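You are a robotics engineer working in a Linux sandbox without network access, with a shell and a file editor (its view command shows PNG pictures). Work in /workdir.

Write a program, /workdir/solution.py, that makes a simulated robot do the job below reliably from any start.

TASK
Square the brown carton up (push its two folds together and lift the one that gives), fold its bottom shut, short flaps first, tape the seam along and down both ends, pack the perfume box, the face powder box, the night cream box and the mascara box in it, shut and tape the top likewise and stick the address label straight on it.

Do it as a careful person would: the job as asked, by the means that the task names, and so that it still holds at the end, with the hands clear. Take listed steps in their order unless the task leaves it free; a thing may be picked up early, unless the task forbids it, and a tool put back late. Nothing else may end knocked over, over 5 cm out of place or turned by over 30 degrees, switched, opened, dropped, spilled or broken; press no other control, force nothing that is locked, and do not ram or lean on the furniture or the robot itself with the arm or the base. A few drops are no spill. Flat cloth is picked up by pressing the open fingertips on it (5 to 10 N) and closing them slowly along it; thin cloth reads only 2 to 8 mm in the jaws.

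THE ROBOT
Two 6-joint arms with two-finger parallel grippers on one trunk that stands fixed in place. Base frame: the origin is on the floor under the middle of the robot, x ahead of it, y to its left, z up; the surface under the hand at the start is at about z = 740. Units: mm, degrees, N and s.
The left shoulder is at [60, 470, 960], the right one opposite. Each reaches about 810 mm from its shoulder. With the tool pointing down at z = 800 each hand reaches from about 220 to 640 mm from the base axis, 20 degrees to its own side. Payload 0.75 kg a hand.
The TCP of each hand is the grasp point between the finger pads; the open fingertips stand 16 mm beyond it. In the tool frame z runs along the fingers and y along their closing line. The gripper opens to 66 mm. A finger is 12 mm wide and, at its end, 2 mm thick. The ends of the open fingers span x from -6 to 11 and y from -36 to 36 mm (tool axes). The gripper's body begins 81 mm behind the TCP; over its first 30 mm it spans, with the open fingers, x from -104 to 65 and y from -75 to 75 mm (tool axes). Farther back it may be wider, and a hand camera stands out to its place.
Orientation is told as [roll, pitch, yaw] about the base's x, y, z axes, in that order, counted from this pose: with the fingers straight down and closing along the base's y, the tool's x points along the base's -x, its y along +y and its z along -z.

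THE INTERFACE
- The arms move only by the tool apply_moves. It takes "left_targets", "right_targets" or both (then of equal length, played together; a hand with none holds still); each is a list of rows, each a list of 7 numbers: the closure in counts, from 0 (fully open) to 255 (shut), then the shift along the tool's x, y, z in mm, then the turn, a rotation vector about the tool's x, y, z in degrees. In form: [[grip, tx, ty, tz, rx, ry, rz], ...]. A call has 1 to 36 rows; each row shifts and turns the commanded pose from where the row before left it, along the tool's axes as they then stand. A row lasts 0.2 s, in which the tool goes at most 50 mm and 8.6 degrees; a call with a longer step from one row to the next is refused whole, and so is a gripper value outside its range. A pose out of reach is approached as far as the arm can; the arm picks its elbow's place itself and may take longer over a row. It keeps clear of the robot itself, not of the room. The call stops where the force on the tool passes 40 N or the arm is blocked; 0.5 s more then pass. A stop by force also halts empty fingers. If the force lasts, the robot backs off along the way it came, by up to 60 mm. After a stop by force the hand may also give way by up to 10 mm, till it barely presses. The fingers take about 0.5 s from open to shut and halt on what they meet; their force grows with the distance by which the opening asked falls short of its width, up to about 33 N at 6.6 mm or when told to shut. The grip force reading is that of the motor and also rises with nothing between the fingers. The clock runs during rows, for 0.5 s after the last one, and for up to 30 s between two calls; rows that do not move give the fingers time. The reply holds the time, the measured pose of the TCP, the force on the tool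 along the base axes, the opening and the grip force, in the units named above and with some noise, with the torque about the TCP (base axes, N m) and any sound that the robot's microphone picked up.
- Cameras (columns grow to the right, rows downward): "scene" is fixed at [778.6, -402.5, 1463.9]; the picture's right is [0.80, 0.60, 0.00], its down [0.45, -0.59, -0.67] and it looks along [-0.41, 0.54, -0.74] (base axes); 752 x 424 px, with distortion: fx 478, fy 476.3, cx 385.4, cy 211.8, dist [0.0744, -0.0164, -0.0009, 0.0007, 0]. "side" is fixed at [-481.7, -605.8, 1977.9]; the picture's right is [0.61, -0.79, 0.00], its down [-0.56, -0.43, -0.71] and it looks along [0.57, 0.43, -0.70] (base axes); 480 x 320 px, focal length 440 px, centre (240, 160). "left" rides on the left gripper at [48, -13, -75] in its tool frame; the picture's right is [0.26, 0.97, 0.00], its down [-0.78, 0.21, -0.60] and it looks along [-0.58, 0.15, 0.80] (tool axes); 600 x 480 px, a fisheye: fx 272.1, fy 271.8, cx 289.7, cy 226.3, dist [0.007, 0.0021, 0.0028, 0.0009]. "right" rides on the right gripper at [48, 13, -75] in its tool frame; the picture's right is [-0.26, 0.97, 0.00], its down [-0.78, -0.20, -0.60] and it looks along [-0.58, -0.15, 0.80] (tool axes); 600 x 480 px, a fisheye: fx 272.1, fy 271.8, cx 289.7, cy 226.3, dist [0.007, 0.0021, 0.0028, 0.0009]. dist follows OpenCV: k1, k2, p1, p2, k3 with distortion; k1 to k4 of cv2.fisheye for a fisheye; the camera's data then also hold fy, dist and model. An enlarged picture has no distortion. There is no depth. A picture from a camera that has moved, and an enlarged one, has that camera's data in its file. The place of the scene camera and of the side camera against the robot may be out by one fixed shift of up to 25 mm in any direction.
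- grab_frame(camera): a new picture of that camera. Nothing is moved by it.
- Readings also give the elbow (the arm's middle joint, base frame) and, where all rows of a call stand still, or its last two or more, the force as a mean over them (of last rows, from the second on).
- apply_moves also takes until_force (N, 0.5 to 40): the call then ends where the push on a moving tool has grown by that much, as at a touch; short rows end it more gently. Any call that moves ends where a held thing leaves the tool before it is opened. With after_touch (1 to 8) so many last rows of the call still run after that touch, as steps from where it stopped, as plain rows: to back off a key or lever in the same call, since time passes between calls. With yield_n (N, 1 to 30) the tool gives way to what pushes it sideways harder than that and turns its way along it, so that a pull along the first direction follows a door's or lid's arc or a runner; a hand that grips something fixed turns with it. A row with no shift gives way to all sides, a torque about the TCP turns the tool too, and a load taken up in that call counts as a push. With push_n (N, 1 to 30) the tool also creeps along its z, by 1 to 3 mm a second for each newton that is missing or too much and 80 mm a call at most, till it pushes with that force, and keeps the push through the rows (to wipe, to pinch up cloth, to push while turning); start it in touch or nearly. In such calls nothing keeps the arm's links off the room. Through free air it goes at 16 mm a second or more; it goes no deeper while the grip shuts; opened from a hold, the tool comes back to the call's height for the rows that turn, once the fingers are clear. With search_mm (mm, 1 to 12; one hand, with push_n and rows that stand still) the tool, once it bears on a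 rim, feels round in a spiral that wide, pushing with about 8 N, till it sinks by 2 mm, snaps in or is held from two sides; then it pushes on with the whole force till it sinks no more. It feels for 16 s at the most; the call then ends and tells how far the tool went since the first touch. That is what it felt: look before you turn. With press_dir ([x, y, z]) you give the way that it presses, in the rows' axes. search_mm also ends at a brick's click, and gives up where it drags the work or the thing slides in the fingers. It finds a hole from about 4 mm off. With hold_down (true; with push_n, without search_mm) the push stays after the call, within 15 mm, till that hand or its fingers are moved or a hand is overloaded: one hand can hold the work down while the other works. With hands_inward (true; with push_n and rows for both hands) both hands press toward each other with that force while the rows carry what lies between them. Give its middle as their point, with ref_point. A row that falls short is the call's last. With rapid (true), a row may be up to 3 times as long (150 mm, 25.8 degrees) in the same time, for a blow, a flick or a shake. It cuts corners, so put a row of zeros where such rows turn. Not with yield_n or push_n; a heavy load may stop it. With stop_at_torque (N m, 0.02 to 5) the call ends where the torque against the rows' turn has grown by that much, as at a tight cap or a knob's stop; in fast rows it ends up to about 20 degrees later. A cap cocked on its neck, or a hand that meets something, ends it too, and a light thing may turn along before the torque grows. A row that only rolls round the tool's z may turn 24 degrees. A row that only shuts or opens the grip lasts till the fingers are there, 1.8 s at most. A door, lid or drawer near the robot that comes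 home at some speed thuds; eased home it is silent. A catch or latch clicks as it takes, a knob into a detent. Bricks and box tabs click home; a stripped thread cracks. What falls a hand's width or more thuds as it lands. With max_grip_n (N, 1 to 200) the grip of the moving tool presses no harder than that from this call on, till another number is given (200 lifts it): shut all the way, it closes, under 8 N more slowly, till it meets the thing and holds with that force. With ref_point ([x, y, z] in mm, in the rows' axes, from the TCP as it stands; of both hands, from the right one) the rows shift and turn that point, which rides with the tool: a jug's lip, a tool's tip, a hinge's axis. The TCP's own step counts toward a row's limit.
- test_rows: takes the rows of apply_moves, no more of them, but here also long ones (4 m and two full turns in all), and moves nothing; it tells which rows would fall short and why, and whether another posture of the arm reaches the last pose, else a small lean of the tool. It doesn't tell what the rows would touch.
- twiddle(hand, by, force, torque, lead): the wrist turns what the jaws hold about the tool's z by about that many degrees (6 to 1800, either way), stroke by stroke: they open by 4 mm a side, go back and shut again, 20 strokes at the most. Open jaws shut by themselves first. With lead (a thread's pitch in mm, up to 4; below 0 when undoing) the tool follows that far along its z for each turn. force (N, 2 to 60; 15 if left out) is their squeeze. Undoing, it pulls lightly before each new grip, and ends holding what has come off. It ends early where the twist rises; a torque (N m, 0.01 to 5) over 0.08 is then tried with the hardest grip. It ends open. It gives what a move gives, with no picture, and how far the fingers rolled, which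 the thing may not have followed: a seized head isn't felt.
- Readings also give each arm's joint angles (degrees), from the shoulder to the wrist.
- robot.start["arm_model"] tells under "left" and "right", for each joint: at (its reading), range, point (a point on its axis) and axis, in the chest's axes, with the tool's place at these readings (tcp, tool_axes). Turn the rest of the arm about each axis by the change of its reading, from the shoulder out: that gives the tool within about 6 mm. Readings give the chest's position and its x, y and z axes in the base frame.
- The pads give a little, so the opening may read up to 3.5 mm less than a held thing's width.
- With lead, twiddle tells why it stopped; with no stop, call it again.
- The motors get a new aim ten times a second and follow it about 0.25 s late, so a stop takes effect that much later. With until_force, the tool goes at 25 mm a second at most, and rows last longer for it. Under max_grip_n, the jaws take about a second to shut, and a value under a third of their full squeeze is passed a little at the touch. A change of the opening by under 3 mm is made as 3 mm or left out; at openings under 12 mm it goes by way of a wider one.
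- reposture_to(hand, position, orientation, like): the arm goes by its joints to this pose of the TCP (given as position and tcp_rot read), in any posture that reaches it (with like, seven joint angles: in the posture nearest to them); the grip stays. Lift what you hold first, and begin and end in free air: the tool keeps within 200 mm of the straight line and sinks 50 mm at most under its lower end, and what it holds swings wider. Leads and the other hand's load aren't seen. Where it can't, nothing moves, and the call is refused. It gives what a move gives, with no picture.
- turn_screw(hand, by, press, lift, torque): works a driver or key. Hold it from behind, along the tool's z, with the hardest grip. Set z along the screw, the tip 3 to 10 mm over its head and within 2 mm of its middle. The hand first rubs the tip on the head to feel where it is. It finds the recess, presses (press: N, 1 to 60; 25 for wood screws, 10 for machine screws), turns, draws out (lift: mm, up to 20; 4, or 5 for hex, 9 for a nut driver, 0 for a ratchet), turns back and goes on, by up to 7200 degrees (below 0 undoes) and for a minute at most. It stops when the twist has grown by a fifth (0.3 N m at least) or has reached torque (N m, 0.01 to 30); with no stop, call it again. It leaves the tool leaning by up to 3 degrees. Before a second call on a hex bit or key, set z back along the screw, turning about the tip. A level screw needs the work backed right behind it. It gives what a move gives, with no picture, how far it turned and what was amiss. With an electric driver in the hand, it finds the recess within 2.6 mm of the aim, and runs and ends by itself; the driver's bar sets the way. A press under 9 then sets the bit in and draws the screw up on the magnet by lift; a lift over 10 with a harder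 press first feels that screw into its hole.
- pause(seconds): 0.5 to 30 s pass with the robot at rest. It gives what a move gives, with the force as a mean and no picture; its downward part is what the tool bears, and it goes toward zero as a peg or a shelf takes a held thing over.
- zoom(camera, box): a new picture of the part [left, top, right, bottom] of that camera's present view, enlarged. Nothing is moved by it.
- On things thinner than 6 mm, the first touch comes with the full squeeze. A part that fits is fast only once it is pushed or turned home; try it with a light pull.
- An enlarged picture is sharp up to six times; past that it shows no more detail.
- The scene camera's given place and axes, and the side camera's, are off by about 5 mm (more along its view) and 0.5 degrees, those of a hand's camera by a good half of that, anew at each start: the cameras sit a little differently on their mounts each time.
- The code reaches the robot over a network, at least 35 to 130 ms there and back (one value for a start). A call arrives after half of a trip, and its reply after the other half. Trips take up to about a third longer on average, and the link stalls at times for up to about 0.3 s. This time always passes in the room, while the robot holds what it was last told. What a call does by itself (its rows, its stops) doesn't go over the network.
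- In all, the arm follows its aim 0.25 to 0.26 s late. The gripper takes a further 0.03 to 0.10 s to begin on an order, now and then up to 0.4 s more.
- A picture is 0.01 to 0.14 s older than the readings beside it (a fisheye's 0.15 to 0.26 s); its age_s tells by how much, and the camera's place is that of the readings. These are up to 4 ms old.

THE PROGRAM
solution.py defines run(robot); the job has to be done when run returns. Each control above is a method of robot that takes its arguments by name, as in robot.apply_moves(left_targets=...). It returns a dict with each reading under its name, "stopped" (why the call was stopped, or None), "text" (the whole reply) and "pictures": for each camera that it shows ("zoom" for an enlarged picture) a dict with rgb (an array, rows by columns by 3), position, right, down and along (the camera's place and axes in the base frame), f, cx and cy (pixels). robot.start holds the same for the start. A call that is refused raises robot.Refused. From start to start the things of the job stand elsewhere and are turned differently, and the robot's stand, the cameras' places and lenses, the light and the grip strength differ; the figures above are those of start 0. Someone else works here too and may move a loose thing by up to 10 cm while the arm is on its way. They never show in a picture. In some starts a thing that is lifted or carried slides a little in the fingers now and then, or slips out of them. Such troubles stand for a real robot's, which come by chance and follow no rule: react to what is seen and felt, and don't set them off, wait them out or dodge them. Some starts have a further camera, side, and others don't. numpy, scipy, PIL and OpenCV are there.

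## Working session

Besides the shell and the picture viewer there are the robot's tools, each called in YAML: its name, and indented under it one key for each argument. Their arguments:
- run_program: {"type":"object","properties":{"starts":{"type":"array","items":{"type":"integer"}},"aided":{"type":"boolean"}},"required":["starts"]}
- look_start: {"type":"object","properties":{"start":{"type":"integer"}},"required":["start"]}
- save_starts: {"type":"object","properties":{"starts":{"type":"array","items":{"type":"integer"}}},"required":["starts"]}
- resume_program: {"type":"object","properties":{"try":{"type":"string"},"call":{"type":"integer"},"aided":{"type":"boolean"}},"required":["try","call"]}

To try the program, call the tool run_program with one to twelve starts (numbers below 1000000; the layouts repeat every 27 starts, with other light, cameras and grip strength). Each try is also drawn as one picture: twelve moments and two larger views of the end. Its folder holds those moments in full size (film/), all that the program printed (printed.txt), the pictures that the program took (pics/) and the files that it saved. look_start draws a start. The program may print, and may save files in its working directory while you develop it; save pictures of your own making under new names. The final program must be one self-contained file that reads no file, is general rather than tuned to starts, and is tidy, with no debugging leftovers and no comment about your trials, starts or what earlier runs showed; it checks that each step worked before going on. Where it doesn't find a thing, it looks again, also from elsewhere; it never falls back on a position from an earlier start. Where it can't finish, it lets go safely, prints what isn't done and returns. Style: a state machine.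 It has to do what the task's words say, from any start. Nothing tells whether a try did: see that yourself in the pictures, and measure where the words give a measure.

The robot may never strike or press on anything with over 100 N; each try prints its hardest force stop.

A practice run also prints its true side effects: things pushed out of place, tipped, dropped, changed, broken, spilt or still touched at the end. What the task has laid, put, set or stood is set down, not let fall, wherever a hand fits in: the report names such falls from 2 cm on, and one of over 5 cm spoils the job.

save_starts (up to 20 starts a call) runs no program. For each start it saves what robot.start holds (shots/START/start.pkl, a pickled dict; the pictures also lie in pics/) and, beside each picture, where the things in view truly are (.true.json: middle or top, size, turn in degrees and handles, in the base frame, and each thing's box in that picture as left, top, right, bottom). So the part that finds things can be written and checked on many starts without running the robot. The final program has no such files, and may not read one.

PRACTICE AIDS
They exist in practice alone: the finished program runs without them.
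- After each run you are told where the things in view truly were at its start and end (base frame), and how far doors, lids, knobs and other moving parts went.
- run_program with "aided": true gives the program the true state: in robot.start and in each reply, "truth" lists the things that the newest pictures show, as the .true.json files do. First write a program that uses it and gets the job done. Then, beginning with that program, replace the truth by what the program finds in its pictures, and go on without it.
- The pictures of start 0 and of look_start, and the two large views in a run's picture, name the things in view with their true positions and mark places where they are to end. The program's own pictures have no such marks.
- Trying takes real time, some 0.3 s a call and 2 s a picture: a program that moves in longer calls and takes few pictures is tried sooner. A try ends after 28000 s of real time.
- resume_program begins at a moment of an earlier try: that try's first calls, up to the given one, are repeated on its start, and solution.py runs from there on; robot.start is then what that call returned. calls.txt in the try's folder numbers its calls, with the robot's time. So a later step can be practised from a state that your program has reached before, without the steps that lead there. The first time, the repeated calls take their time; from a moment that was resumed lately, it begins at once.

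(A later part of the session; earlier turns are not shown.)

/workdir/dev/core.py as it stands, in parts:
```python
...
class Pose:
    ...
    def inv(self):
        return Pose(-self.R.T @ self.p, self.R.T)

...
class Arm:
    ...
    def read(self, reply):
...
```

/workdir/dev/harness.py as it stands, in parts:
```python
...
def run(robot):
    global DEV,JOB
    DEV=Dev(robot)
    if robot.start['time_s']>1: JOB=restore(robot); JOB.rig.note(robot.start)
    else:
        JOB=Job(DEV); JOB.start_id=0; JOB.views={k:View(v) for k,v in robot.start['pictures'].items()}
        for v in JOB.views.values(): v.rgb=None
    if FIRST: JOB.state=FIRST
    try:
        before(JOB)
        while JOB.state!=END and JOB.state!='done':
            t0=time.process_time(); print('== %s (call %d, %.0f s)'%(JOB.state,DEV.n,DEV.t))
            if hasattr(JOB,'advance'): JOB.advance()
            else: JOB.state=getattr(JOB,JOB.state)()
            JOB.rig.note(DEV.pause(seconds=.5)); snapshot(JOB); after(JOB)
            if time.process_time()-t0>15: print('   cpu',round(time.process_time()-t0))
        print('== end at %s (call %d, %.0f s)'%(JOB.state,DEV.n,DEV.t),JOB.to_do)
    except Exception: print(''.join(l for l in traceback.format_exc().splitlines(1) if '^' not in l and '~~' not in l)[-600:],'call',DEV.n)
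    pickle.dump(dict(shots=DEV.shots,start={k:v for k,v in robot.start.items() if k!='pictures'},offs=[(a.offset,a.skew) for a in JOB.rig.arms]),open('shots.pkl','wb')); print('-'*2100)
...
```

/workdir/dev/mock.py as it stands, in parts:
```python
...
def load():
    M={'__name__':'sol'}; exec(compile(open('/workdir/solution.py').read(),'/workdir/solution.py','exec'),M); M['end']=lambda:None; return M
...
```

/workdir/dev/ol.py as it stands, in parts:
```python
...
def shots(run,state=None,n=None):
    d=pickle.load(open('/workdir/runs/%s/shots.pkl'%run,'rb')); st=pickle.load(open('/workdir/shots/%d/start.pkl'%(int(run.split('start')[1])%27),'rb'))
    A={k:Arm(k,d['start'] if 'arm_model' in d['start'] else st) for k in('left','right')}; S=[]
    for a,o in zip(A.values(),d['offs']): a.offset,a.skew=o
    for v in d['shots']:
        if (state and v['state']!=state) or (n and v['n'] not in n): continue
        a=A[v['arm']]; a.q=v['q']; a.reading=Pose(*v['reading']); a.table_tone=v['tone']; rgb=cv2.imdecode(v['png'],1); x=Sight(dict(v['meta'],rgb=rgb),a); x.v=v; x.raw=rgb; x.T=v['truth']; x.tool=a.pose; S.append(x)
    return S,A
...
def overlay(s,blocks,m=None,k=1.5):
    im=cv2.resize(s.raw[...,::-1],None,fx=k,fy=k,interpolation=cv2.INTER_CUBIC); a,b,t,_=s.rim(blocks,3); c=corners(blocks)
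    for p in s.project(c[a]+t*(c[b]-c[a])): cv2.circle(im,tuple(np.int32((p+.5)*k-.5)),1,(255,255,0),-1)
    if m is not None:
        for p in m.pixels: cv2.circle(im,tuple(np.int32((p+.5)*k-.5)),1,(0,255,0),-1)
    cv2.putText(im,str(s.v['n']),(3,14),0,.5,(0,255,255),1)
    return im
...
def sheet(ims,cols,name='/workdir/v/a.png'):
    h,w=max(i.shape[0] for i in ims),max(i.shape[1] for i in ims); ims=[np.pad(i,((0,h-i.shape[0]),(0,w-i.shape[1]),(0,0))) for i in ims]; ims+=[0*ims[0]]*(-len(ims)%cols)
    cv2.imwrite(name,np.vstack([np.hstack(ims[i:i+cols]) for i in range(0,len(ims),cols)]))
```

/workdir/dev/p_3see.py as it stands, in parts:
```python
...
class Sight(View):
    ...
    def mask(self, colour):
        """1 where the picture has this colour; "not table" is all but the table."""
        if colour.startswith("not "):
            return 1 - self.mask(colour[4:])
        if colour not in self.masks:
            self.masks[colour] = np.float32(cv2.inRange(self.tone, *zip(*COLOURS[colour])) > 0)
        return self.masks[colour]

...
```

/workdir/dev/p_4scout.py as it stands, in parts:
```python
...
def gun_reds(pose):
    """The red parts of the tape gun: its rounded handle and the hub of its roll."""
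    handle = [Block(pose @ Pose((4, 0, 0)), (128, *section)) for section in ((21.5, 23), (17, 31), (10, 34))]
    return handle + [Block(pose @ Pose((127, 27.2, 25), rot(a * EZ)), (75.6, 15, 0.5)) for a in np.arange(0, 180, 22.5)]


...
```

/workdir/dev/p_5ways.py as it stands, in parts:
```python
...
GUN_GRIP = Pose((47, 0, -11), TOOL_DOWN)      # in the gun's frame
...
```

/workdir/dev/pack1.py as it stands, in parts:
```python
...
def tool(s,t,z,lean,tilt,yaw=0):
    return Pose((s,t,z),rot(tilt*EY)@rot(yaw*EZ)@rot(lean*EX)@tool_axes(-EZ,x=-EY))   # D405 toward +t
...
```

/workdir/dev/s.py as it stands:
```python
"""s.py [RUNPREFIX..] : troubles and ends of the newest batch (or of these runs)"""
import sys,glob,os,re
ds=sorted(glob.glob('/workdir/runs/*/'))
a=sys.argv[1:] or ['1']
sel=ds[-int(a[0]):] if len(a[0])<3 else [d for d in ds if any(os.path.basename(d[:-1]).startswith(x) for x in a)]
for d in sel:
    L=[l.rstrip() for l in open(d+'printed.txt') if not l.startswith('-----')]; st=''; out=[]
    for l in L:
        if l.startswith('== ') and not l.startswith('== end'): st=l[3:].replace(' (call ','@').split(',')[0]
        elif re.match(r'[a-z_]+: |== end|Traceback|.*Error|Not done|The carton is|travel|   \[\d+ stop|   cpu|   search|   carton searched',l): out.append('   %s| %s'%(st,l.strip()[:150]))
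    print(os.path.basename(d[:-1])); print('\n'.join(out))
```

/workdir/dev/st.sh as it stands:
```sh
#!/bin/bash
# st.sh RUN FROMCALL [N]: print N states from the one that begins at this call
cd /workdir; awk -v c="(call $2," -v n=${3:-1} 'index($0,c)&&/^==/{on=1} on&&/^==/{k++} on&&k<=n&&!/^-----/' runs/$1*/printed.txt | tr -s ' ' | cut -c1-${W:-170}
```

run_program:
  starts: [1,4,12,18,22]
  aided: true

```text
start 1: the program ran to its end; ended at 202 s after 123 calls; force stops 0; side effects: pc cream is still touched; picture: runs/106_start1/film.png
truly, at the start (base frame, mm): perfume box middle [323.0, 280.0, 757.0], turned 13.0 degrees; brown carton inside top [355.0, 105.0, 813.0], turned -90.0 degrees; face powder box middle [459.0, -317.0, 752.0], turned -10.0 degrees; night cream box middle [473.0, 291.0, 758.0], turned 164.0 degrees; mascara box middle [359.0, -225.0, 751.0], turned 175.0 degrees; address label middle [513.0, -240.0, 815.0], turned -90.0 degrees; brown carton left bottom flap middle [318.0, 135.0, 748.0], turned to 0.0 degrees (shut 90.0, open 0.0); brown carton front bottom flap middle [314.0, 105.0, 742.0], turned to 0.0 degrees (shut 90.0, open 0.0); brown carton left wall middle [395.0, 135.0, 748.0], turned to 2.0 degrees (shut 90.0, open 0.0); brown carton back bottom flap middle [314.0, -35.0, 751.0], turned to 0.0 degrees (shut 90.0, open 0.0); brown carton right bottom flap middle [318.0, -65.0, 744.0], turned to -0.0 degrees (shut 90.0, open 0.0); brown carton left top flap middle [472.0, 135.0, 748.0], turned to 0.0 degrees (shut 90.0, open 0.0); brown carton front top flap middle [476.0, 105.0, 742.0], turned to 0.0 degrees (shut 90.0, open 0.0); brown carton back wall middle [395.0, -35.0, 751.0], turned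 to 178.0 degrees (shut 90.0, open 0.0); brown carton right wall middle [395.0, -65.0, 744.0], turned to 2.0 degrees (shut 90.0, open 0.0); brown carton back top flap middle [476.0, -35.0, 751.0], turned to 0.0 degrees (shut 90.0, open 0.0)
truly, at the end (base frame, mm): brown carton middle [395.0, 105.0, 742.0], turned -90.0 degrees; perfume box middle [323.0, 280.0, 757.0], turned 13.0 degrees; brown carton inside top [355.0, 105.0, 813.0], turned -90.0 degrees; face powder box middle [459.0, -317.0, 752.0], turned -10.0 degrees; night cream box middle [473.0, 289.0, 810.0], turned 163.0 degrees; mascara box middle [359.0, -225.0, 751.0], turned 175.0 degrees; address label middle [513.0, -240.0, 815.0], turned -90.0 degrees; red tape gun middle [424.0, 410.0, 769.0], turned 0.0 degrees; brown carton left top flap middle [472.0, 135.0, 748.0], turned to 0.0 degrees (shut 90.0, open 0.0); brown carton left wall middle [395.0, 135.0, 748.0], turned to 2.0 degrees (shut 90.0, open 0.0); brown carton front top flap middle [476.0, 105.0, 742.0], turned to 0.0 degrees (shut 90.0, open 0.0); brown carton left bottom flap middle [318.0, 135.0, 748.0], turned to 0.0 degrees (shut 90.0, open 0.0); brown carton front bottom flap middle [314.0, 105.0, 742.0], turned to 0.0 degrees (shut 90.0, open 0.0); brown carton back top flap middle [476.0, -35.0, 751.0], turned to 0.0 degrees (shut 90.0, open 0.0); brown carton back wall middle [395.0, -35.0, 751.0], turned to 178.0 degrees (shut 90.0, open 0.0); brown carton right top flap middle [472.0, -65.0, 744.0], turned to -0.0 degrees (shut 90.0, open 0.0)
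truly, parts that move: brown carton left bottom flap turns from 90 (shut) to 0 (open) degrees: 0 at the start, 0 to 0 on the way, 0 at the end; brown carton front bottom flap turns from 90 (shut) to 0 (open) degrees: 0 at the start, 0 to 0 on the way, 0 at the end; brown carton left wall turns from 90 (shut) to 0 (open) degrees: 2 at the start, 2 to 2 on the way, 2 at the end; brown carton back bottom flap turns from 90 (shut) to 0 (open) degrees: 0 at the start, 0 to 0 on the way, 0 at the end; brown carton right bottom flap turns from 90 (shut) to 0 (open) degrees: -0 at the start, -0 to -0 on the way, -0 at the end; brown carton left top flap turns from 90 (shut) to 0 (open) degrees: 0 at the start, 0 to 0 on the way, 0 at the end; brown carton front top flap turns from 90 (shut) to 0 (open) degrees: 0 at the start, 0 to 0 on the way, 0 at the end; brown carton back wall turns from 90 (shut) to 0 (open) degrees: 178 at the start, 178 to 178 on the way, 178 at the end
3.  27. 113.   0.  40.  40.] -11
clear: no room for the left hand
  T  [394.  43. 740.] hd 87.8 up 0.02 bt=0 bw=178 fb=0 ft=0 lb=0 lt=0 lw=2 rt=0
== end at back_off (call 123, 202 s) ['square the carton up', 'shut and tape its bottom', 'pack the perfume box', 'pack the face powder box', 'pack the night cream box', 'pack the mascara box', 'shut and tape its top', 'stick the label straight on it']
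------------------------------------------------------------------------------------------------------------------------------------------------------------------------------------------------------------------------------------------------------------------------------------------------------------------------------------------------------------------------------------------------------------------------------------------------------------------------------------------------------------------------------------------------------------------------------------------------------------------------------------------------------------------------------------------------------------------------------------------------------------------------------------------------------------------------------------------------------------------------------------------------------------------------------------------------------------------------------------------------------------------------------------------------------------------------------------------------------------------------------------------------------------------------------------------------------------------------------------------------------------------------------------------------------------------------------------------------------------------------------------------------------------------------------------------------------------------------------------------------------------------------------------------------------------------------------------------------------------------------------------------------------------------------------------------------------------------------------------------------------------------------------------------------------------------------------------------------------------------------------------------------------------------------------------------------------------------------------------------------------------------------------------------------------------------------------------------------------------------------------------------------------------------------------------

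start 4: the program ran to its end; ended at 1107 s after 597 calls; force stops 0; side effects: none; picture: runs/106_start4/film.png
truly, at the start (base frame, mm): perfume box middle [358.0, 291.0, 757.0], turned -156.0 degrees; brown carton inside top [301.0, 117.0, 813.0], turned -88.0 degrees; face powder box middle [517.0, -293.0, 752.0], turned -156.0 degrees; night cream box middle [558.0, 190.0, 758.0], turned 104.0 degrees; mascara box middle [417.0, -221.0, 751.0], turned -9.0 degrees; address label middle [500.0, -143.0, 815.0], turned -95.0 degrees; brown carton left wall middle [339.0, 149.0, 748.0], turned to 2.0 degrees (shut 90.0, open 0.0); brown carton left top flap middle [417.0, 151.0, 748.0], turned to 0.0 degrees (shut 90.0, open 0.0); brown carton front top flap middle [422.0, 121.0, 742.0], turned to 0.0 degrees (shut 90.0, open 0.0); brown carton left bottom flap middle [262.0, 146.0, 748.0], turned to 0.0 degrees (shut 90.0, open 0.0); brown carton right wall middle [346.0, -52.0, 744.0], turned to 2.0 degrees (shut 90.0, open 0.0); brown carton back wall middle [345.0, -21.0, 751.0], turned to 178.0 degrees (shut 90.0, open 0.0); brown carton front bottom flap middle [259.0, 116.0, 742.0], turned to 0.0 degrees (shut 90.0, open 0.0); brown carton back bottom flap middle [264.0, -24.0, 751.0], turned to 0.0 degrees (shut 90.0, open 0.0); brown carton back top flap middle [427.0, -18.0, 751.0], turned to 0.0 degrees (shut 90.0, open 0.0); label feeder middle [563.0, -149.0, 777.0], turned -95.0 degrees
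truly, at the end (base frame, mm): brown carton middle [316.0, 166.0, 758.0], turned -178.0 degrees; perfume box middle [294.0, 317.0, 757.0], turned -43.0 degrees; face powder box middle [293.0, 526.0, 752.0], turned -66.0 degrees; night cream box middle [400.0, 543.0, 758.0], turned 62.0 degrees; mascara box middle [399.0, 349.0, 751.0], turned 109.0 degrees; address label middle [500.0, -144.0, 815.0], turned -95.0 degrees; brown carton back bottom flap middle [295.0, 214.0, 924.0], turned to -18.0 degrees (shut 90.0, open 0.0); pink sponge pack middle [405.0, -410.0, 785.0], turned -90.0 degrees; purple sponge pack middle [305.0, -410.0, 785.0], turned -90.0 degrees; red tape gun middle [449.0, 452.0, 769.0], turned -5.0 degrees; orange sponge pack middle [505.0, -410.0, 785.0], turned -90.0 degrees; brown carton left bottom flap middle [385.0, 224.0, 839.0], turned to 37.4 degrees (shut 90.0, open 0.0); hook rack sign middle [345.0, -625.0, 766.0], turned -90.0 degrees; brown carton right bottom flap middle [230.0, 212.0, 843.0], turned to 51.7 degrees (shut 90.0, open 0.0); brown carton back wall middle [298.0, 138.0, 897.0], turned to 97.8 degrees (shut 90.0, open 0.0); hook rack base middle [465.0, -625.0, 751.0], turned -90.0 degrees
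truly, parts that move: brown carton left wall turns from 90 (shut) to 0 (open) degrees: 2 at the start, 2 to 135 on the way, 82.2 at the end; brown carton left top flap turns from 90 (shut) to 0 (open) degrees: 0 at the start, -10.5 to 3 on the way, -1.4 at the end; brown carton front top flap turns from 90 (shut) to 0 (open) degrees: 0 at the start, 0 to 15.6 on the way, 5.6 at the end; brown carton left bottom flap turns from 90 (shut) to 0 (open) degrees: 0 at the start, -0.3 to 95.4 on the way, 37.4 at the end; brown carton right wall turns from 90 (shut) to 0 (open) degrees: 2 at the start, 2 to 135 on the way, 82.2 at the end; brown carton back wall turns from 90 (shut) to 0 (open) degrees: 178 at the start, 45 to 178 on the way, 97.8 at the end; brown carton front bottom flap turns from 90 (shut) to 0 (open) degrees: 0 at the start, -5.7 to 0.8 on the way, -2.7 at the end; brown carton back bottom flap turns from 90 (shut) to 0 (open) degrees: 0 at the start, -44.5 to 9.4 on the way, -18 at the end
 90. ] 0.16 [ 1.   1.4  0.9  1.2 11.1 12.   9.8 12. ]
fold_short_flaps: the carton is not as it should be
  T  [306. 152. 828.] hd 1.5 up -0.19 bb=-18 bw=98 lb=37 rb=52
== end at back_off (call 597, 1107 s) ['shut and tape its bottom', 'pack the perfume box', 'pack the face powder box', 'pack the night cream box', 'pack the mascara box', 'shut and tape its top', 'stick the label straight on it']
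------------------------------------------------------------------------------------------------------------------------------------------------------------------------------------------------------------------------------------------------------------------------------------------------------------------------------------------------------------------------------------------------------------------------------------------------------------------------------------------------------------------------------------------------------------------------------------------------------------------------------------------------------------------------------------------------------------------------------------------------------------------------------------------------------------------------------------------------------------------------------------------------------------------------------------------------------------------------------------------------------------------------------------------------------------------------------------------------------------------------------------------------------------------------------------------------------------------------------------------------------------------------------------------------------------------------------------------------------------------------------------------------------------------------------------------------------------------------------------------------------------------------------------------------------------------------------------------------------------------------------------------------------------------------------------------------------------------------------------------------------------------------------------------------------------------------------------------------------------------------------------------------------------------------------------------------------------------------------------------------------------------------------------------------------------------------------------------------------------------------------------------------------------------------------------

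start 12: the program ran to its end; ended at 314 s after 184 calls; force stops 0; side effects: none; picture: runs/106_start12/film.png
truly, at the start (base frame, mm): brown carton middle [395.0, 105.0, 742.0], turned -90.0 degrees; perfume box middle [305.0, 270.0, 757.0], turned -90.0 degrees; brown carton inside top [355.0, 105.0, 813.0], turned -90.0 degrees; face powder box middle [562.0, -62.0, 752.0], turned -126.0 degrees; night cream box middle [405.0, 298.0, 758.0], turned -77.0 degrees; mascara box middle [415.0, -295.0, 751.0], turned -61.0 degrees; address label middle [513.0, -240.0, 815.0], turned -90.0 degrees; brown carton back wall middle [395.0, -35.0, 751.0], turned to 178.0 degrees (shut 90.0, open 0.0); red tape gun middle [424.0, 410.0, 769.0], turned 0.0 degrees; brown carton back bottom flap middle [314.0, -35.0, 751.0], turned to 0.0 degrees (shut 90.0, open 0.0); brown carton back top flap middle [476.0, -35.0, 751.0], turned to 0.0 degrees (shut 90.0, open 0.0); brown carton left wall middle [395.0, 135.0, 748.0], turned to 2.0 degrees (shut 90.0, open 0.0); brown carton left bottom flap middle [318.0, 135.0, 748.0], turned to 0.0 degrees (shut 90.0, open 0.0); brown carton left top flap middle [472.0, 135.0, 748.0], turned to 0.0 degrees (shut 90.0, open 0.0); label feeder middle [576.0, -240.0, 777.0], turned -90.0 degrees; brown carton front bottom flap middle [314.0, 105.0, 742.0], turned to 0.0 degrees (shut 90.0, open 0.0)
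truly, at the end (base frame, mm): brown carton middle [395.0, 105.0, 742.0], turned -90.0 degrees; perfume box middle [305.0, 270.0, 757.0], turned -90.0 degrees; brown carton inside top [355.0, 105.0, 813.0], turned -90.0 degrees; face powder box middle [562.0, -62.0, 752.0], turned -126.0 degrees; night cream box middle [405.0, 298.0, 758.0], turned -77.0 degrees; mascara box middle [415.0, -295.0, 751.0], turned -61.0 degrees; address label middle [513.0, -240.0, 815.0], turned -90.0 degrees; pink sponge pack middle [405.0, -410.0, 785.0], turned -90.0 degrees; purple sponge pack middle [305.0, -410.0, 785.0], turned -90.0 degrees; red tape gun middle [424.0, 410.0, 769.0], turned 0.0 degrees; orange sponge pack middle [505.0, -410.0, 785.0], turned -90.0 degrees; hook rack sign middle [345.0, -625.0, 766.0], turned -90.0 degrees; notched bar middle [280.0, -625.0, 749.0], turned -90.0 degrees; hook rack base middle [465.0, -625.0, 751.0], turned -90.0 degrees
truly, parts that move: brown carton back wall turns from 90 (shut) to 0 (open) degrees: 178 at the start, 178 to 178 on the way, 178 at the end; brown carton back bottom flap turns from 90 (shut) to 0 (open) degrees: 0 at the start, 0 to 0 on the way, 0 at the end; brown carton back top flap turns from 90 (shut) to 0 (open) degrees: 0 at the start, 0 to 0 on the way, 0 at the end; brown carton left wall turns from 90 (shut) to 0 (open) degrees: 2 at the start, 2 to 2 on the way, 2 at the end; brown carton left bottom flap turns from 90 (shut) to 0 (open) degrees: 0 at the start, 0 to 0 on the way, 0 at the end; brown carton left top flap turns from 90 (shut) to 0 (open) degrees: 0 at the start, 0 to 0 on the way, 0 at the end; brown carton front bottom flap turns from 90 (shut) to 0 (open) degrees: 0 at the start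, 0 to 0 on the way, 0 at the end; brown carton front top flap turns from 90 (shut) to 0 (open) degrees: 0 at the start, 0 to 0 on the way, 0 at the end
 308 s)
tape gun [330.9 395.5   0.3] 0.78
label [615.9   6.2 178.8] 0.09
find_things: the label is not to be seen
  T  [0. 0. 0.] hd 0.0 up 1.00 
== end at back_off (call 184, 314 s) ['square the carton up', 'shut and tape its bottom', 'pack the perfume box', 'pack the face powder box', 'pack the night cream box', 'pack the mascara box', 'shut and tape its top', 'stick the label straight on it']
------------------------------------------------------------------------------------------------------------------------------------------------------------------------------------------------------------------------------------------------------------------------------------------------------------------------------------------------------------------------------------------------------------------------------------------------------------------------------------------------------------------------------------------------------------------------------------------------------------------------------------------------------------------------------------------------------------------------------------------------------------------------------------------------------------------------------------------------------------------------------------------------------------------------------------------------------------------------------------------------------------------------------------------------------------------------------------------------------------------------------------------------------------------------------------------------------------------------------------------------------------------------------------------------------------------------------------------------------------------------------------------------------------------------------------------------------------------------------------------------------------------------------------------------------------------------------------------------------------------------------------------------------------------------------------------------------------------------------------------------------------------------------------------------------------------------------------------------------------------------------------------------------------------------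------------------------------------------------------------------------------------------------------------------------------------------------------------------------------------------------------------------------------------------------------------

start 18: the program ran to its end; ended at 821 s after 472 calls; force stops 0; side effects: pc carton back bottom is still touched; pc carton front bottom is still touched; pc gun is still touched; picture: runs/106_start18/film.png
truly, at the start (base frame, mm): brown carton middle [418.0, 142.0, 742.0], turned -79.0 degrees; perfume box middle [454.0, 373.0, 757.0], turned 66.0 degrees; brown carton inside top [379.0, 134.0, 813.0], turned -79.0 degrees; face powder box middle [382.0, -171.0, 752.0], turned 24.0 degrees; night cream box middle [571.0, 349.0, 758.0], turned 135.0 degrees; mascara box middle [516.0, -189.0, 751.0], turned 128.0 degrees; address label middle [594.0, -150.0, 815.0], turned -98.0 degrees; brown carton left wall middle [412.0, 171.0, 748.0], turned to 2.0 degrees (shut 90.0, open 0.0); brown carton left bottom flap middle [336.0, 157.0, 748.0], turned to 0.0 degrees (shut 90.0, open 0.0); saddle hook middle [456.0, -725.0, 771.0], turned -90.0 degrees; brown carton left top flap middle [488.0, 186.0, 748.0], turned to 0.0 degrees (shut 90.0, open 0.0); brown carton front bottom flap middle [338.0, 127.0, 742.0], turned to 0.0 degrees (shut 90.0, open 0.0); saddle hook middle [456.0, -770.0, 771.0], turned -90.0 degrees; hook rack sign middle [445.0, -525.0, 766.0], turned -90.0 degrees; notched bar middle [380.0, -525.0, 749.0], turned -90.0 degrees; brown carton front top flap middle [497.0, 157.0, 742.0], turned to 0.0 degrees (shut 90.0, open 0.0)
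truly, at the end (base frame, mm): brown carton middle [353.0, 200.0, 856.0], turned -156.0 degrees; perfume box middle [445.0, 365.0, 757.0], turned 69.0 degrees; brown carton inside top [382.0, 134.0, 896.0], turned -156.0 degrees; face powder box middle [399.0, 299.0, 752.0], turned -168.0 degrees; night cream box middle [571.0, 349.0, 758.0], turned 135.0 degrees; mascara box middle [420.0, 616.0, 751.0], turned -108.0 degrees; address label middle [594.0, -150.0, 815.0], turned -98.0 degrees; brown carton left bottom flap middle [444.0, 161.0, 898.0], turned to 90.0 degrees (shut 90.0, open 0.0); brown carton back bottom flap middle [399.0, 102.0, 902.0], turned to 90.3 degrees (shut 90.0, open 0.0); brown carton front bottom flap middle [368.0, 167.0, 902.0], turned to 90.3 degrees (shut 90.0, open 0.0); red tape gun middle [274.0, 88.0, 1060.0], turned -147.0 degrees; brown carton left wall middle [476.0, 176.0, 856.0], turned to 90.7 degrees (shut 90.0, open 0.0); brown carton back wall middle [413.0, 69.0, 856.0], turned to 89.3 degrees (shut 90.0, open 0.0); brown carton right bottom flap middle [323.0, 108.0, 898.0], turned to 90.0 degrees (shut 90.0, open 0.0); brown carton left top flap middle [476.0, 176.0, 779.0], turned to -0.0 degrees (shut 90.0, open 0.0); brown carton right wall middle [290.0, 93.0, 856.0], turned to 90.7 degrees (shut 90.0, open 0.0)
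truly, parts that move: brown carton left wall turns from 90 (shut) to 0 (open) degrees: 2 at the start, 2 to 135 on the way, 90.7 at the end; brown carton left bottom flap turns from 90 (shut) to 0 (open) degrees: 0 at the start, -0.1 to 90.8 on the way, 90 at the end; brown carton left top flap turns from 90 (shut) to 0 (open) degrees: 0 at the start, 0 to 0 on the way, -0 at the end; brown carton front bottom flap turns from 90 (shut) to 0 (open) degrees: 0 at the start, -1.5 to 90.3 on the way, 90.3 at the end; brown carton front top flap turns from 90 (shut) to 0 (open) degrees: 0 at the start, -0.1 to 2.4 on the way, 2.4 at the end; brown carton back wall turns from 90 (shut) to 0 (open) degrees: 178 at the start, 45 to 178 on the way, 89.3 at the end; brown carton back top flap turns from 90 (shut) to 0 (open) degrees: 0 at the start, -0.1 to 0.5 on the way, -0.1 at the end; brown carton back bottom flap turns from 90 (shut) to 0 (open) degrees: 0 at the start, -1.5 to 90.3 on the way, 90.3 at the end
rue [-99.   -7.1  54.9  74.2] w 19.8 c [10. -5.] -0.0
tape: the tape has not caught
  T  [383. 135. 856.] hd 24.1 up -1.00 bb=90 bw=89 fb=90 lb=90 lt=0 lw=91 rb=90 rw=91
== end at back_off (call 472, 821 s) ['shut and tape its bottom', 'pack the perfume box', 'pack the face powder box', 'pack the night cream box', 'pack the mascara box', 'shut and tape its top', 'stick the label straight on it']
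------------------------------------------------------------------------------------------------------------------------------------------------------------------------------------------------------------------------------------------------------------------------------------------------------------------------------------------------------------------------------------------------------------------------------------------------------------------------------------------------------------------------------------------------------------------------------------------------------------------------------------------------------------------------------------------------------------------------------------------------------------------------------------------------------------------------------------------------------------------------------------------------------------------------------------------------------------------------------------------------------------------------------------------------------------------------------------------------------------------------------------------------------------------------------------------------------------------------------------------------------------------------------------------------------------------------------------------------------------------------------------------------------------------------------------------------------------------------------------------------------------------------------------------------------------------------------------------------------------------------------------------------------------------------------------------------------------------------------------------------------------------------------------------------------------------------------------------------------------------------------------------------------------------------------------------------------------------------------------------------------------------------------------------------------------------------------------------------------------------------------------------------------------------------------------

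start 22: the program ran to its end; ended at 1856 s after 1089 calls; force stops 0; side effects: pc carton back top is still touched; pc carton front top is still touched; pc gun is still touched; picture: runs/106_start22/film.png
truly, at the start (base frame, mm): perfume box middle [343.0, 409.0, 757.0], turned -82.0 degrees; brown carton inside top [465.0, 205.0, 813.0], turned -90.0 degrees; face powder box middle [443.0, -122.0, 752.0], turned -146.0 degrees; night cream box middle [466.0, 399.0, 758.0], turned -39.0 degrees; mascara box middle [336.0, -88.0, 751.0], turned 108.0 degrees; address label middle [542.0, -140.0, 815.0], turned -110.0 degrees; brown carton back bottom flap middle [422.0, 66.0, 751.0], turned to 0.0 degrees (shut 90.0, open 0.0); brown carton right bottom flap middle [426.0, 35.0, 744.0], turned to -0.0 degrees (shut 90.0, open 0.0); brown carton left bottom flap middle [427.0, 236.0, 748.0], turned to 0.0 degrees (shut 90.0, open 0.0); brown carton left wall middle [505.0, 235.0, 748.0], turned to 2.0 degrees (shut 90.0, open 0.0); brown carton front bottom flap middle [423.0, 205.0, 742.0], turned to 0.0 degrees (shut 90.0, open 0.0); brown carton right wall middle [503.0, 35.0, 744.0], turned to 2.0 degrees (shut 90.0, open 0.0); brown carton back wall middle [504.0, 65.0, 751.0], turned to 178.0 degrees (shut 90.0, open 0.0); brown carton left top flap middle [582.0, 235.0, 748.0], turned to 0.0 degrees (shut 90.0, open 0.0); brown carton front top flap middle [586.0, 204.0, 742.0], turned to 0.0 degrees (shut 90.0, open 0.0); red tape gun middle [445.0, 544.0, 769.0], turned 5.0 degrees
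truly, at the end (base frame, mm): address label middle [542.0, -140.0, 815.0], turned -110.0 degrees; brown carton right top flap middle [434.0, 142.0, 829.0], turned to 90.0 degrees (shut 90.0, open 0.0); brown carton back top flap middle [387.0, 83.0, 833.0], turned to 90.3 degrees (shut 90.0, open 0.0); brown carton front top flap middle [358.0, 149.0, 833.0], turned to 90.3 degrees (shut 90.0, open 0.0); brown carton right wall middle [466.0, 156.0, 787.0], turned to 89.9 degrees (shut 90.0, open 0.0); red tape gun middle [278.0, 69.0, 993.0], turned -98.0 degrees; brown carton back wall middle [401.0, 50.0, 787.0], turned to 90.1 degrees (shut 90.0, open 0.0); brown carton left wall middle [279.0, 76.0, 787.0], turned to 89.9 degrees (shut 90.0, open 0.0); label feeder middle [601.0, -161.0, 777.0], turned -110.0 degrees; carton leaflet middle [821.0, 233.0, 873.0], turned -90.0 degrees; pink sponge pack middle [455.0, -310.0, 785.0], turned -90.0 degrees
truly, parts that move: brown carton back bottom flap turns from 90 (shut) to 0 (open) degrees: 0 at the start, -1.7 to 90.3 on the way, 90 at the end; brown carton right bottom flap turns from 90 (shut) to 0 (open) degrees: -0 at the start, -0.3 to 91.5 on the way, 89.7 at the end; brown carton left bottom flap turns from 90 (shut) to 0 (open) degrees: 0 at the start, 0 to 90 on the way, 89.7 at the end; brown carton left wall turns from 90 (shut) to 0 (open) degrees: 2 at the start, 2 to 135 on the way, 89.9 at the end; brown carton front bottom flap turns from 90 (shut) to 0 (open) degrees: 0 at the start, -1.5 to 90.3 on the way, 90 at the end; brown carton right wall turns from 90 (shut) to 0 (open) degrees: 2 at the start, 2 to 135 on the way, 89.9 at the end; brown carton back wall turns from 90 (shut) to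 0 (open) degrees: 178 at the start, 45 to 178 on the way, 90.1 at the end; brown carton left top flap turns from 90 (shut) to 0 (open) degrees: 0 at the start, 0 to 99.3 on the way, 90 at the end
.4  63.8] 81.7 true [-93.1 -34.3  58.4  80.3] w 19.1 c [-2.  6.] 1.0
  G [-82.  62.  80.   2.  -6.] read [-75.7   1.4  63.8] 81.4 true [-81.4 -34.8  58.4  80.3] w 19.1 c [-2.  6.] 1.0
tape: the tape has not caught
  T  [373. 116. 787.] hd 23.2 up 1.00 bt=90 bw=90 ft=90 lt=90 lw=90 rb=90 rt=90 rw=90
== end at back_off (call 1089, 1856 s) ['shut and tape its top', 'stick the label straight on it']
----------------------------------------------------------------------------------------------------------------------------------------------------------------------------------------------------------------------------------------------------------------------------------------------------------------------------------------------------------------------------------------------------------------------------------------------------------------------------------------------------------------------------------------------------------------------------------------------------------------------------------------------------------------------------------------------------------------------------------------------------------------------------------------------------------------------------------------------------------------------------------------------------------------------------------------------------------------------------------------------------------------------------------------------------------------------------------------------------------------------------------------------------------------------------------------------------------------------------------------------------------------------------------------------------------------------------------------------------------------------------------------------------------------------------------------------------------------------------------------------------------------------------------------------------------------------------------------------------------------------------------------------------------------------------------------------------------------------------------------------------------------------------------------------------------------------------------------------------------------------------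--------------------------------------------------------------------------------------------------------------------------------------------------------------------------------------------------------------------------------------------------------------------------------------------------------
```

```bash
cd /workdir; python3 dev/s.py 106
```

```text
106_start1
   clear@93| clear: no room for the left hand
   clear@111| clear: no room for the left hand
   clear@111| == end at back_off (call 123, 202 s) ['square the carton up', 'shut and tape its bottom', 'pack the perfume box', 'pack the face powder box', 'pack th
106_start12
   find_things@89| find_things: the label is not to be seen
   find_things@181| find_things: the label is not to be seen
   find_things@181| == end at back_off (call 184, 314 s) ['square the carton up', 'shut and tape its bottom', 'pack the perfume box', 'pack the face powder box', 'pack th
106_start18
   tape@414| tape: the tape has not caught
   tape@445| tape: the tape has not caught
   tape@445| == end at back_off (call 472, 821 s) ['shut and tape its bottom', 'pack the perfume box', 'pack the face powder box', 'pack the night cream box', 'pac
106_start22
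   square@278| square: a finger has slipped off its fold
   pack@775| search face powder box [599.6 395.7  68.5] 0.9744897959183674
   pack@812| search night cream box [457.  376.   -6.8] 0.9393939393939394
   tape@1031| tape: the tape has not caught
   tape@1062| tape: the tape has not caught
   tape@1062| == end at back_off (call 1089, 1856 s) ['shut and tape its top', 'stick the label straight on it']
106_start4
   square@300| square: the carton did not give
   fold_long_flaps@527| carton searched [314.1 157.8  70.   87.9  89.9  90.   89.8  90. ] 0.12 [1.5 1.4 1.6 1.4 2.7 3.  3.  3. ]
   fold_long_flaps@527| fold_long_flaps: the carton is not as it should be
   fold_short_flaps@579| carton searched [316.6 148.4  73.4  90.1  90.6  90.   76.9  90. ] 0.16 [ 1.   1.4  0.9  1.2 11.1 12.   9.8 12. ]
   fold_short_flaps@579| fold_short_flaps: the carton is not as it should be
   fold_short_flaps@579| == end at back_off (call 597, 1107 s) ['shut and tape its bottom', 'pack the perfume box', 'pack the face powder box', 'pack the night cream box', 'pa
```

```bash
cd /workdir; sed -i "s/,JOB.to_do)/,len(JOB.to_do),'to do')/" dev/harness.py; grep -v '^---' runs/106_start1/printed.txt | tr -s ' ' | cut -c1-140 | head -40; dev/st.sh 106_start18 399 2;  dev/st.sh 106_start18 414 3
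```

```text
== survey (call 0, 0 s)
flat [395. 33.3 -0.5] 0.8502994011976048
 T [0. 0. 0.] hd 0.0 up 1.00 
== find_things (call 90, 158 s)
tape gun [336.3 391.6 -1.1] 0.87
label [ 511.5 -241.6 180.4] 0.7
perfume box [325.5 278.8 102.9] 0.96
night cream box [476. 287.9 72.3] 0.94
face powder box [ 456.7 -318.8 79.7] 0.82
mascara box [ 356.7 -226. 85.3] 0.86
 best [395. 105. 26.] [124. 30. 2. 21. 1.] gun
 best [450. 30. -5.] [139. 75. 14. 15.] feeder
 best [400. 60. 18.] [74. 24. 16.] feeder
 T [0. 0. 0.] hd 0.0 up 1.00 
== clear (call 93, 170 s)
 enter left 0 [24. 27. 90. 0. 63. 6.] [24. 37. 93. 0. 50. 6.] 22
 box night cream box [-0.2 -0.5 0.2] 0.94
 best [430. 555. 53.] [174. 178. 49. 41. 15.] wall
 enter left 0 [-13. 21. 112. 0. 47. 40.] [-13. 27. 113. 0. 40. 40.] -11
clear: no room for the left hand
 T [394. 43. 740.] hd 87.8 up 0.02 bt=0 bw=178 fb=0 ft=0 lb=0 lt=0 lw=2 rt=0
== back_off (call 106, 185 s)
 T [392. 51. 724.] hd 82.5 up -0.07 bt=0 bw=178 fb=0 ft=0 lb=0 lt=0 lw=2
== clear (call 111, 189 s)
 enter left 0 [24. 28. 89. 0. 63. 24.] [24. 37. 92. 0. 51. 24.] 26
 box night cream box [ -3.7 1.5 -17.1] 0.96
 best [430. 555. 53.] [174. 178. 49. 41. 15.] wall
 enter left 0 [-13. 21. 112. 0. 47. 40.] [-13. 27. 113. 0. 40. 40.] -11
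clear: no room for the left hand
 T [394. 43. 740.] hd 87.8 up 0.02 bt=0 bw=178 fb=0 ft=0 lb=0 lt=0 lw=2 rt=0
== end at back_off (call 123, 202 s) ['square the carton up', 'shut and tape its bottom', 'pack the perfume box', 'pack the face powder box'
== tape (call 414, 768 s)
 enter left 0 [ 58. -16. 131. 152. 28. 35.] [ 10. 25. 96. 109. 61. 83.] 21
 in hand [ 0. -0.1 1.2 -0.2 -9.6 -2.7] 0.48 [2.9 0.3 1.3 1. 1.1 1.4]
 G [-116. 5. 80. 8. 0.] read [-96.2 1.2 4.6] 83.4 true [-107.3 -20.1 3.8 77.8] w 20.2 c [ 9. -5.] 0.0
 G [-116. 22. 80. 8. 2.] read [-94.5 -2.2 23.5] 83.9 true [-107.2 -19.7 21.9 78. ] w 20.2 c [ 9. -5.] 0.0
 G [-116. 39. 80. 7. 3.] read [-94.7 -1.1 41.4] 83.8 true [-109. -19.1 38.7 77.5] w 20.2 c [ 9. -5.] 0.0
 G [-116. 52. 80. 2. 3.] read [-103.3 -0.7 55.1] 81.8 true [-111.4 -18.3 52.6 77.3] w 19.8 c [ 9. -5.] 0.0
 G [-114. 70. 80. 0. 3.] read [-111.9 0. 73.1] 80.2 true [-119.3 -17.7 71.2 75.8] w 19.8 c [ 9. -5.] 0.0
 G [-98. 68. 80. 1. 1.] read [-91.6 1.3 67.3] 81.1 true [-98.1 -20.4 65.6 77.1] w 19.8 c [ 9. -5.] 0.0
 G [-94. 62. 80. 2. -4.] read [-88.4 1.1 60.6] 81.0 true [-96.2 -20.1 57.4 76.5] w 19.8 c [ 9. -5.] 0.0
 G [-82. 62. 80. 2. -6.] read [-90.5 2.8 56.6] 78.4 true [-98.3 -20.2 54.8 73.8] w 19.8 c [ 9. -5.] -0.0
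tape: the tape has not caught
 T [382. 134. 856.] hd 24.2 up -1.00 bb=90 bw=89 fb=90 lb=90 lt=0 lw=91 rb=90 rw=91
== back_off (call 441, 797 s)
 T [382. 134. 856.] hd 24.2 up -1.00 bb=90 bw=89 fb=90 lb=90 lt=0 lw=91 rb=90 rw=91
== tape (call 445, 799 s)
 enter left 0 [ 57. -17. 126. 118. 18. 71.] [ 9. 25. 89. 94. 61. 98.] 15
 in hand [ 0.2 -0. 0.1 -0.1 -5.9 0.1] 0.77 [2.8 0.3 1.3 1. 1.1 1.2]
 G [-116. 5. 80. 8. 0.] read [-95.7 -0.1 5.6] 83.9 true [-105.8 -6.1 4.1 78.6] w 19.8 c [10. -5.] 0.0
 G [-116. 22. 80. 8. 2.] read [-93.6 -2.6 24.8] 84.0 true [-107.2 -8.1 21.8 77.9] w 20.0 c [10. -5.] -0.0
 G [-116. 39. 80. 7. 3.] read [-94.1 -0.5 42.5] 83.9 true [-106.3 -3.7 39.9 78.1] w 20.0 c [10. -5.] -0.0
 G [-116. 52. 80. 2. 3.] read [-105.8 -0.3 56.2] 81.8 true [-109.7 -7.5 53.9 78.1] w 19.8 c [10. -5.] 0.0
 G [-114. 70. 80. 0. 3.] read [-113. 0.4 74.2] 80.2 true [-119.7 -9. 73.2 75.7] w 19.8 c [10. -5.] 0.0
 G [-98. 68. 80. 1. 1.] read [-93.5 1. 71. ] 80.9 true [-99.7 -8.4 69.5 76.7] w 19.8 c [10. -5.] 0.0
 G [-94. 62. 80. 2. -4.] read [-88. 0.8 61.4] 81.3 true [-95.6 -9.1 59.5 76.7] w 19.8 c [10. -5.] -0.0
 G [-82. 62. 80. 2. -6.] read [-90.6 3.4 55.6] 79.0 true [-99. -7.1 54.9 74.2] w 19.8 c [10. -5.] -0.0
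tape: the tape has not caught
 T [383. 135. 856.] hd 24.1 up -1.00 bb=90 bw=89 fb=90 lb=90 lt=0 lw=91 rb=90 rw=91
```

```bash
cd /workdir; grep '^==' runs/106_start22/printed.txt | tr '\n' ' ' | sed 's/== //g; s/(call //g; s/, [0-9]* s)//g'; echo; grep '^==' runs/106_start4/printed.txt | tr '\n' ' ' | sed 's/== //g; s/(call //g; s/, [0-9]* s)//g'; echo;  dev/st.sh 106_start22 1031 1; grep -h "in hand" runs/106_start22/printed.txt
```

```text
survey 0 find_things 88 clear 91 clear 106 clear 125 clear 152 clear 172 clear 193 drag 196 drag 212 drag 229 drag 247 drag 265 square 278 back_off 290 drag 297 drag 315 drag 333 square 346 stand_up 374 crease_flaps 414 fold_short_flaps 455 fold_long_flaps 505 take_gun 546 tape 563 put_gun_back 635 tip_over 646 set_upright 680 pack 734 pack 775 pack 812 pack 848 pack 873 crease_flaps 876 fold_short_flaps 913 fold_long_flaps 962 take_gun 1014 tape 1031 back_off 1058 tape 1062 end at back_off 1089 ['shut and tape its top', 'stick the label straight on it'] 
survey 0 find_things 87 clear 90 clear 108 clear 130 clear 151 clear 169 clear 190 clear 213 drag 216 drag 233 drag 251 drag 269 drag 287 square 300 back_off 320 drag 327 drag 345 drag 363 square 376 stand_up 403 crease_flaps 440 fold_short_flaps 478 fold_long_flaps 527 back_off 575 fold_short_flaps 579 end at back_off 597 ['shut and tape its bottom', 'pack the perfume box', 'pack the face powder box', 'pack the night cream box', 'pack the mascara box', 'shut and tape its top', 'stick the label straight on it'] 
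== tape (call 1031, 1809 s)
 enter left 0 [ 59. -4. 134. 159. 43. 25.] [ 13. 35. 94. 114. 63. 74.] 17
 in hand [ 0.2 -0. 0.1 -0. -0.8 -1.1] 0.1 [2.7 0.3 1.7 1. 3.7 1.9]
 G [-116. 5. 80. 8. 0.] read [-101.1 -0.7 3.9] 82.8 true [-122.1 -46.1 1.1 76.9] w 20.5 c [-3. 5.] 0.0
 G [-116. 22. 80. 8. 2.] read [-97.6 -2.4 26.1] 83.6 true [-118.6 -39.3 24.4 77.8] w 20.8 c [-3. 5.] 0.0
 G [-116. 39. 80. 7. 3.] read [-97.4 -1.2 45.1] 83.6 true [-121.6 -40.1 43.1 76.8] w 20.8 c [-3. 5.] 0.0
 G [-116. 52. 80. 2. 3.] read [-105.9 -0.6 58.3] 81.9 true [-110.9 -37.9 54.6 80.8] w 19.1 c [-3. 5.] 0.0
 G [-114. 70. 80. 0. 3.] read [-115.8 0.4 76.8] 80.2 true [-122.7 -36.2 73.7 78.5] w 19.1 c [-3. 5.] 0.0
 G [-98. 68. 80. 1. 1.] read [-95. 0.1 71. ] 80.9 true [-100.8 -35.9 67.1 79.5] w 19.1 c [-3. 5.] 0.0
 G [-94. 62. 80. 2. -4.] read [-86. 2.7 61.9] 81.7 true [-92.5 -35.6 58.4 80.3] w 19.1 c [-3. 5.] 0.0
 G [-82. 62. 80. 2. -6.] read [-77. 1.7 62. ] 81.1 true [-84.1 -37.4 58.1 79.5] w 19.1 c [-3. 5.] 0.0
tape: the tape has not caught
 T [372. 115. 787.] hd 23.1 up 1.00 bt=90 bw=90 ft=90 lt=90 lw=90 rb=90 rt=90 rw=90
   in hand [ 0.3  0.   1.  -0.1 -5.4 -0.3] 0.57 [2.7 0.3 1.3 1.  1.1 1.3]
   in hand [ 0.3  0.1 -0.4  0.1  6.   1.9] 0.49 [3.  0.3 1.8 1.  3.5 1.1]
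   in hand [ 0.5 -0.1  2.4 -0.3 -3.8 -3. ] 0.6 [2.9 0.3 1.4 1.  1.1 1.3]
   in hand [ 0.1 -0.  -0.1 -0.  -1.1 -0.9] 0.06 [2.7 0.3 1.7 1.  3.8 1.9]
   in hand [ 0.2 -0.   0.1 -0.  -0.8 -1.1] 0.1 [2.7 0.3 1.7 1.  3.7 1.9]
   in hand [ 0.3 -0.   0.4  0.   1.3 -0.2] 0.34 [2.9 0.3 1.8 1.  4.1 1.1]
```

```bash
cd /workdir; cat dev/ol.py; grep -h "in hand\|   gun" runs/106_start18/printed.txt; grep -h "   gun" runs/106_start22/printed.txt
```

```text
"""offline: exec this, then S,A=shots('073_start12')"""
import pickle,sys,glob,time,json
exec(open('/workdir/dev/core.py').read())
for f in sorted(glob.glob('/workdir/dev/p_*.py')): exec(open(f).read())
np.set_printoptions(precision=1,suppress=True,linewidth=200)
def shots(run,state=None,n=None):
    d=pickle.load(open('/workdir/runs/%s/shots.pkl'%run,'rb')); st=pickle.load(open('/workdir/shots/%d/start.pkl'%(int(run.split('start')[1])%27),'rb'))
    A={k:Arm(k,d['start'] if 'arm_model' in d['start'] else st) for k in('left','right')}; S=[]
    for a,o in zip(A.values(),d['offs']): a.offset,a.skew=o
    for v in d['shots']:
        if (state and v['state']!=state) or (n and v['n'] not in n): continue
        a=A[v['arm']]; a.q=v['q']; a.reading=Pose(*v['reading']); a.table_tone=v['tone']; rgb=cv2.imdecode(v['png'],1); x=Sight(dict(v['meta'],rgb=rgb),a); x.v=v; x.raw=rgb; x.T=v['truth']; x.tool=a.pose; S.append(x)
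    return S,A
def alltruth(S):
    T={}
    for s in S: T.update(s.T)
    return T
def overlay(s,blocks,m=None,k=1.5):
    im=cv2.resize(s.raw[...,::-1],None,fx=k,fy=k,interpolation=cv2.INTER_CUBIC); a,b,t,_=s.rim(blocks,3); c=corners(blocks)
    for p in s.project(c[a]+t*(c[b]-c[a])): cv2.circle(im,tuple(np.int32((p+.5)*k-.5)),1,(255,255,0),-1)
    if m is not None:
        for p in m.pixels: cv2.circle(im,tuple(np.int32((p+.5)*k-.5)),1,(0,255,0),-1)
    cv2.putText(im,str(s.v['n']),(3,14),0,.5,(0,255,255),1)
    return im
def ortho(v,F,u0,u1,v0,v1,S=3,step=20):
    u,w=np.meshgrid(np.arange(u0*S,u1*S)/S,np.arange(v1*S,v0*S,-1)/S)
    im=v.pick(v.raw,v.project(F@np.stack([u,w,0*u],-1)))[...,::-1].copy()
    for a in range(u0,u1,step): cv2.line(im,((a-u0)*S,0),((a-u0)*S,9999),(255,255,0),1); cv2.putText(im,str(a),((a-u0)*S,14),0,.35,(255,255,255))
    for a in range(v0,v1,step): cv2.line(im,(0,(v1-a)*S),(9999,(v1-a)*S),(255,255,0),1); cv2.putText(im,str(a),(4,(v1-a)*S),0,.35,(255,255,255))
    return im
def sheet(ims,cols,name='/workdir/v/a.png'):
    h,w=max(i.shape[0] for i in ims),max(i.shape[1] for i in ims); ims=[np.pad(i,((0,h-i.shape[0]),(0,w-i.shape[1]),(0,0))) for i in ims]; ims+=[0*ims[0]]*(-len(ims)%cols)
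    cv2.imwrite(name,np.vstack([np.hstack(ims[i:i+cols]) for i in range(0,len(ims),cols)]))
   gun [ 0.5  0.7 -0. ] 0.98
   in hand [ 0.1 -0.1  1.1 -0.2 -8.7 -2.6] 0.2 [2.8 0.3 1.5 1.  3.  1.8]
   in hand [ 0.  -0.1  1.2 -0.2 -9.6 -2.7] 0.48 [2.9 0.3 1.3 1.  1.1 1.4]
   in hand [ 0.2 -0.   0.1 -0.1 -5.9  0.1] 0.77 [2.8 0.3 1.3 1.  1.1 1.2]
   gun [ 2.2 -0.6  0.7] 0.98
   gun [-0.5 -5.5  1. ] 0.98
```

```bash
cd /workdir; cat > /tmp/a.py <<'E'
exec(open('/workdir/dev/ol.py').read())
ims=[]
for run in ('106_start18','106_start22'):
    d=pickle.load(open('/workdir/runs/%s/shots.pkl'%run,'rb'))
    ns=[v['n'] for v in d['shots'] if v['state'] in('take_gun','tape','put_gun_back') and 15<v['width']<30]
    S,A=shots(run,n=ns)
    for s in S:
        print(run,s.v['n'],s.v['state'],s.v['width'])
        im=overlay(s,gun_reds(s.tool@GUN_GRIP.inv()),k=.8); m=cv2.resize(s.mask('red'),None,fx=.8,fy=.8)>0.5
        im[cv2.morphologyEx(np.uint8(m),cv2.MORPH_GRADIENT,np.ones((2,2)))>0]=(0,255,0); ims.append(im)
sheet(ims,3)
E
python3 /tmp/a.py
```

```text
106_start18 411 take_gun 20.0
106_start18 420 tape 20.0
106_start18 448 tape 19.8
106_start22 560 take_gun 19.8
106_start22 572 tape 19.5
106_start22 637 put_gun_back 19.8
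106_start22 1028 take_gun 19.8
106_start22 1037 tape 19.8
106_start22 1065 tape 19.1
```

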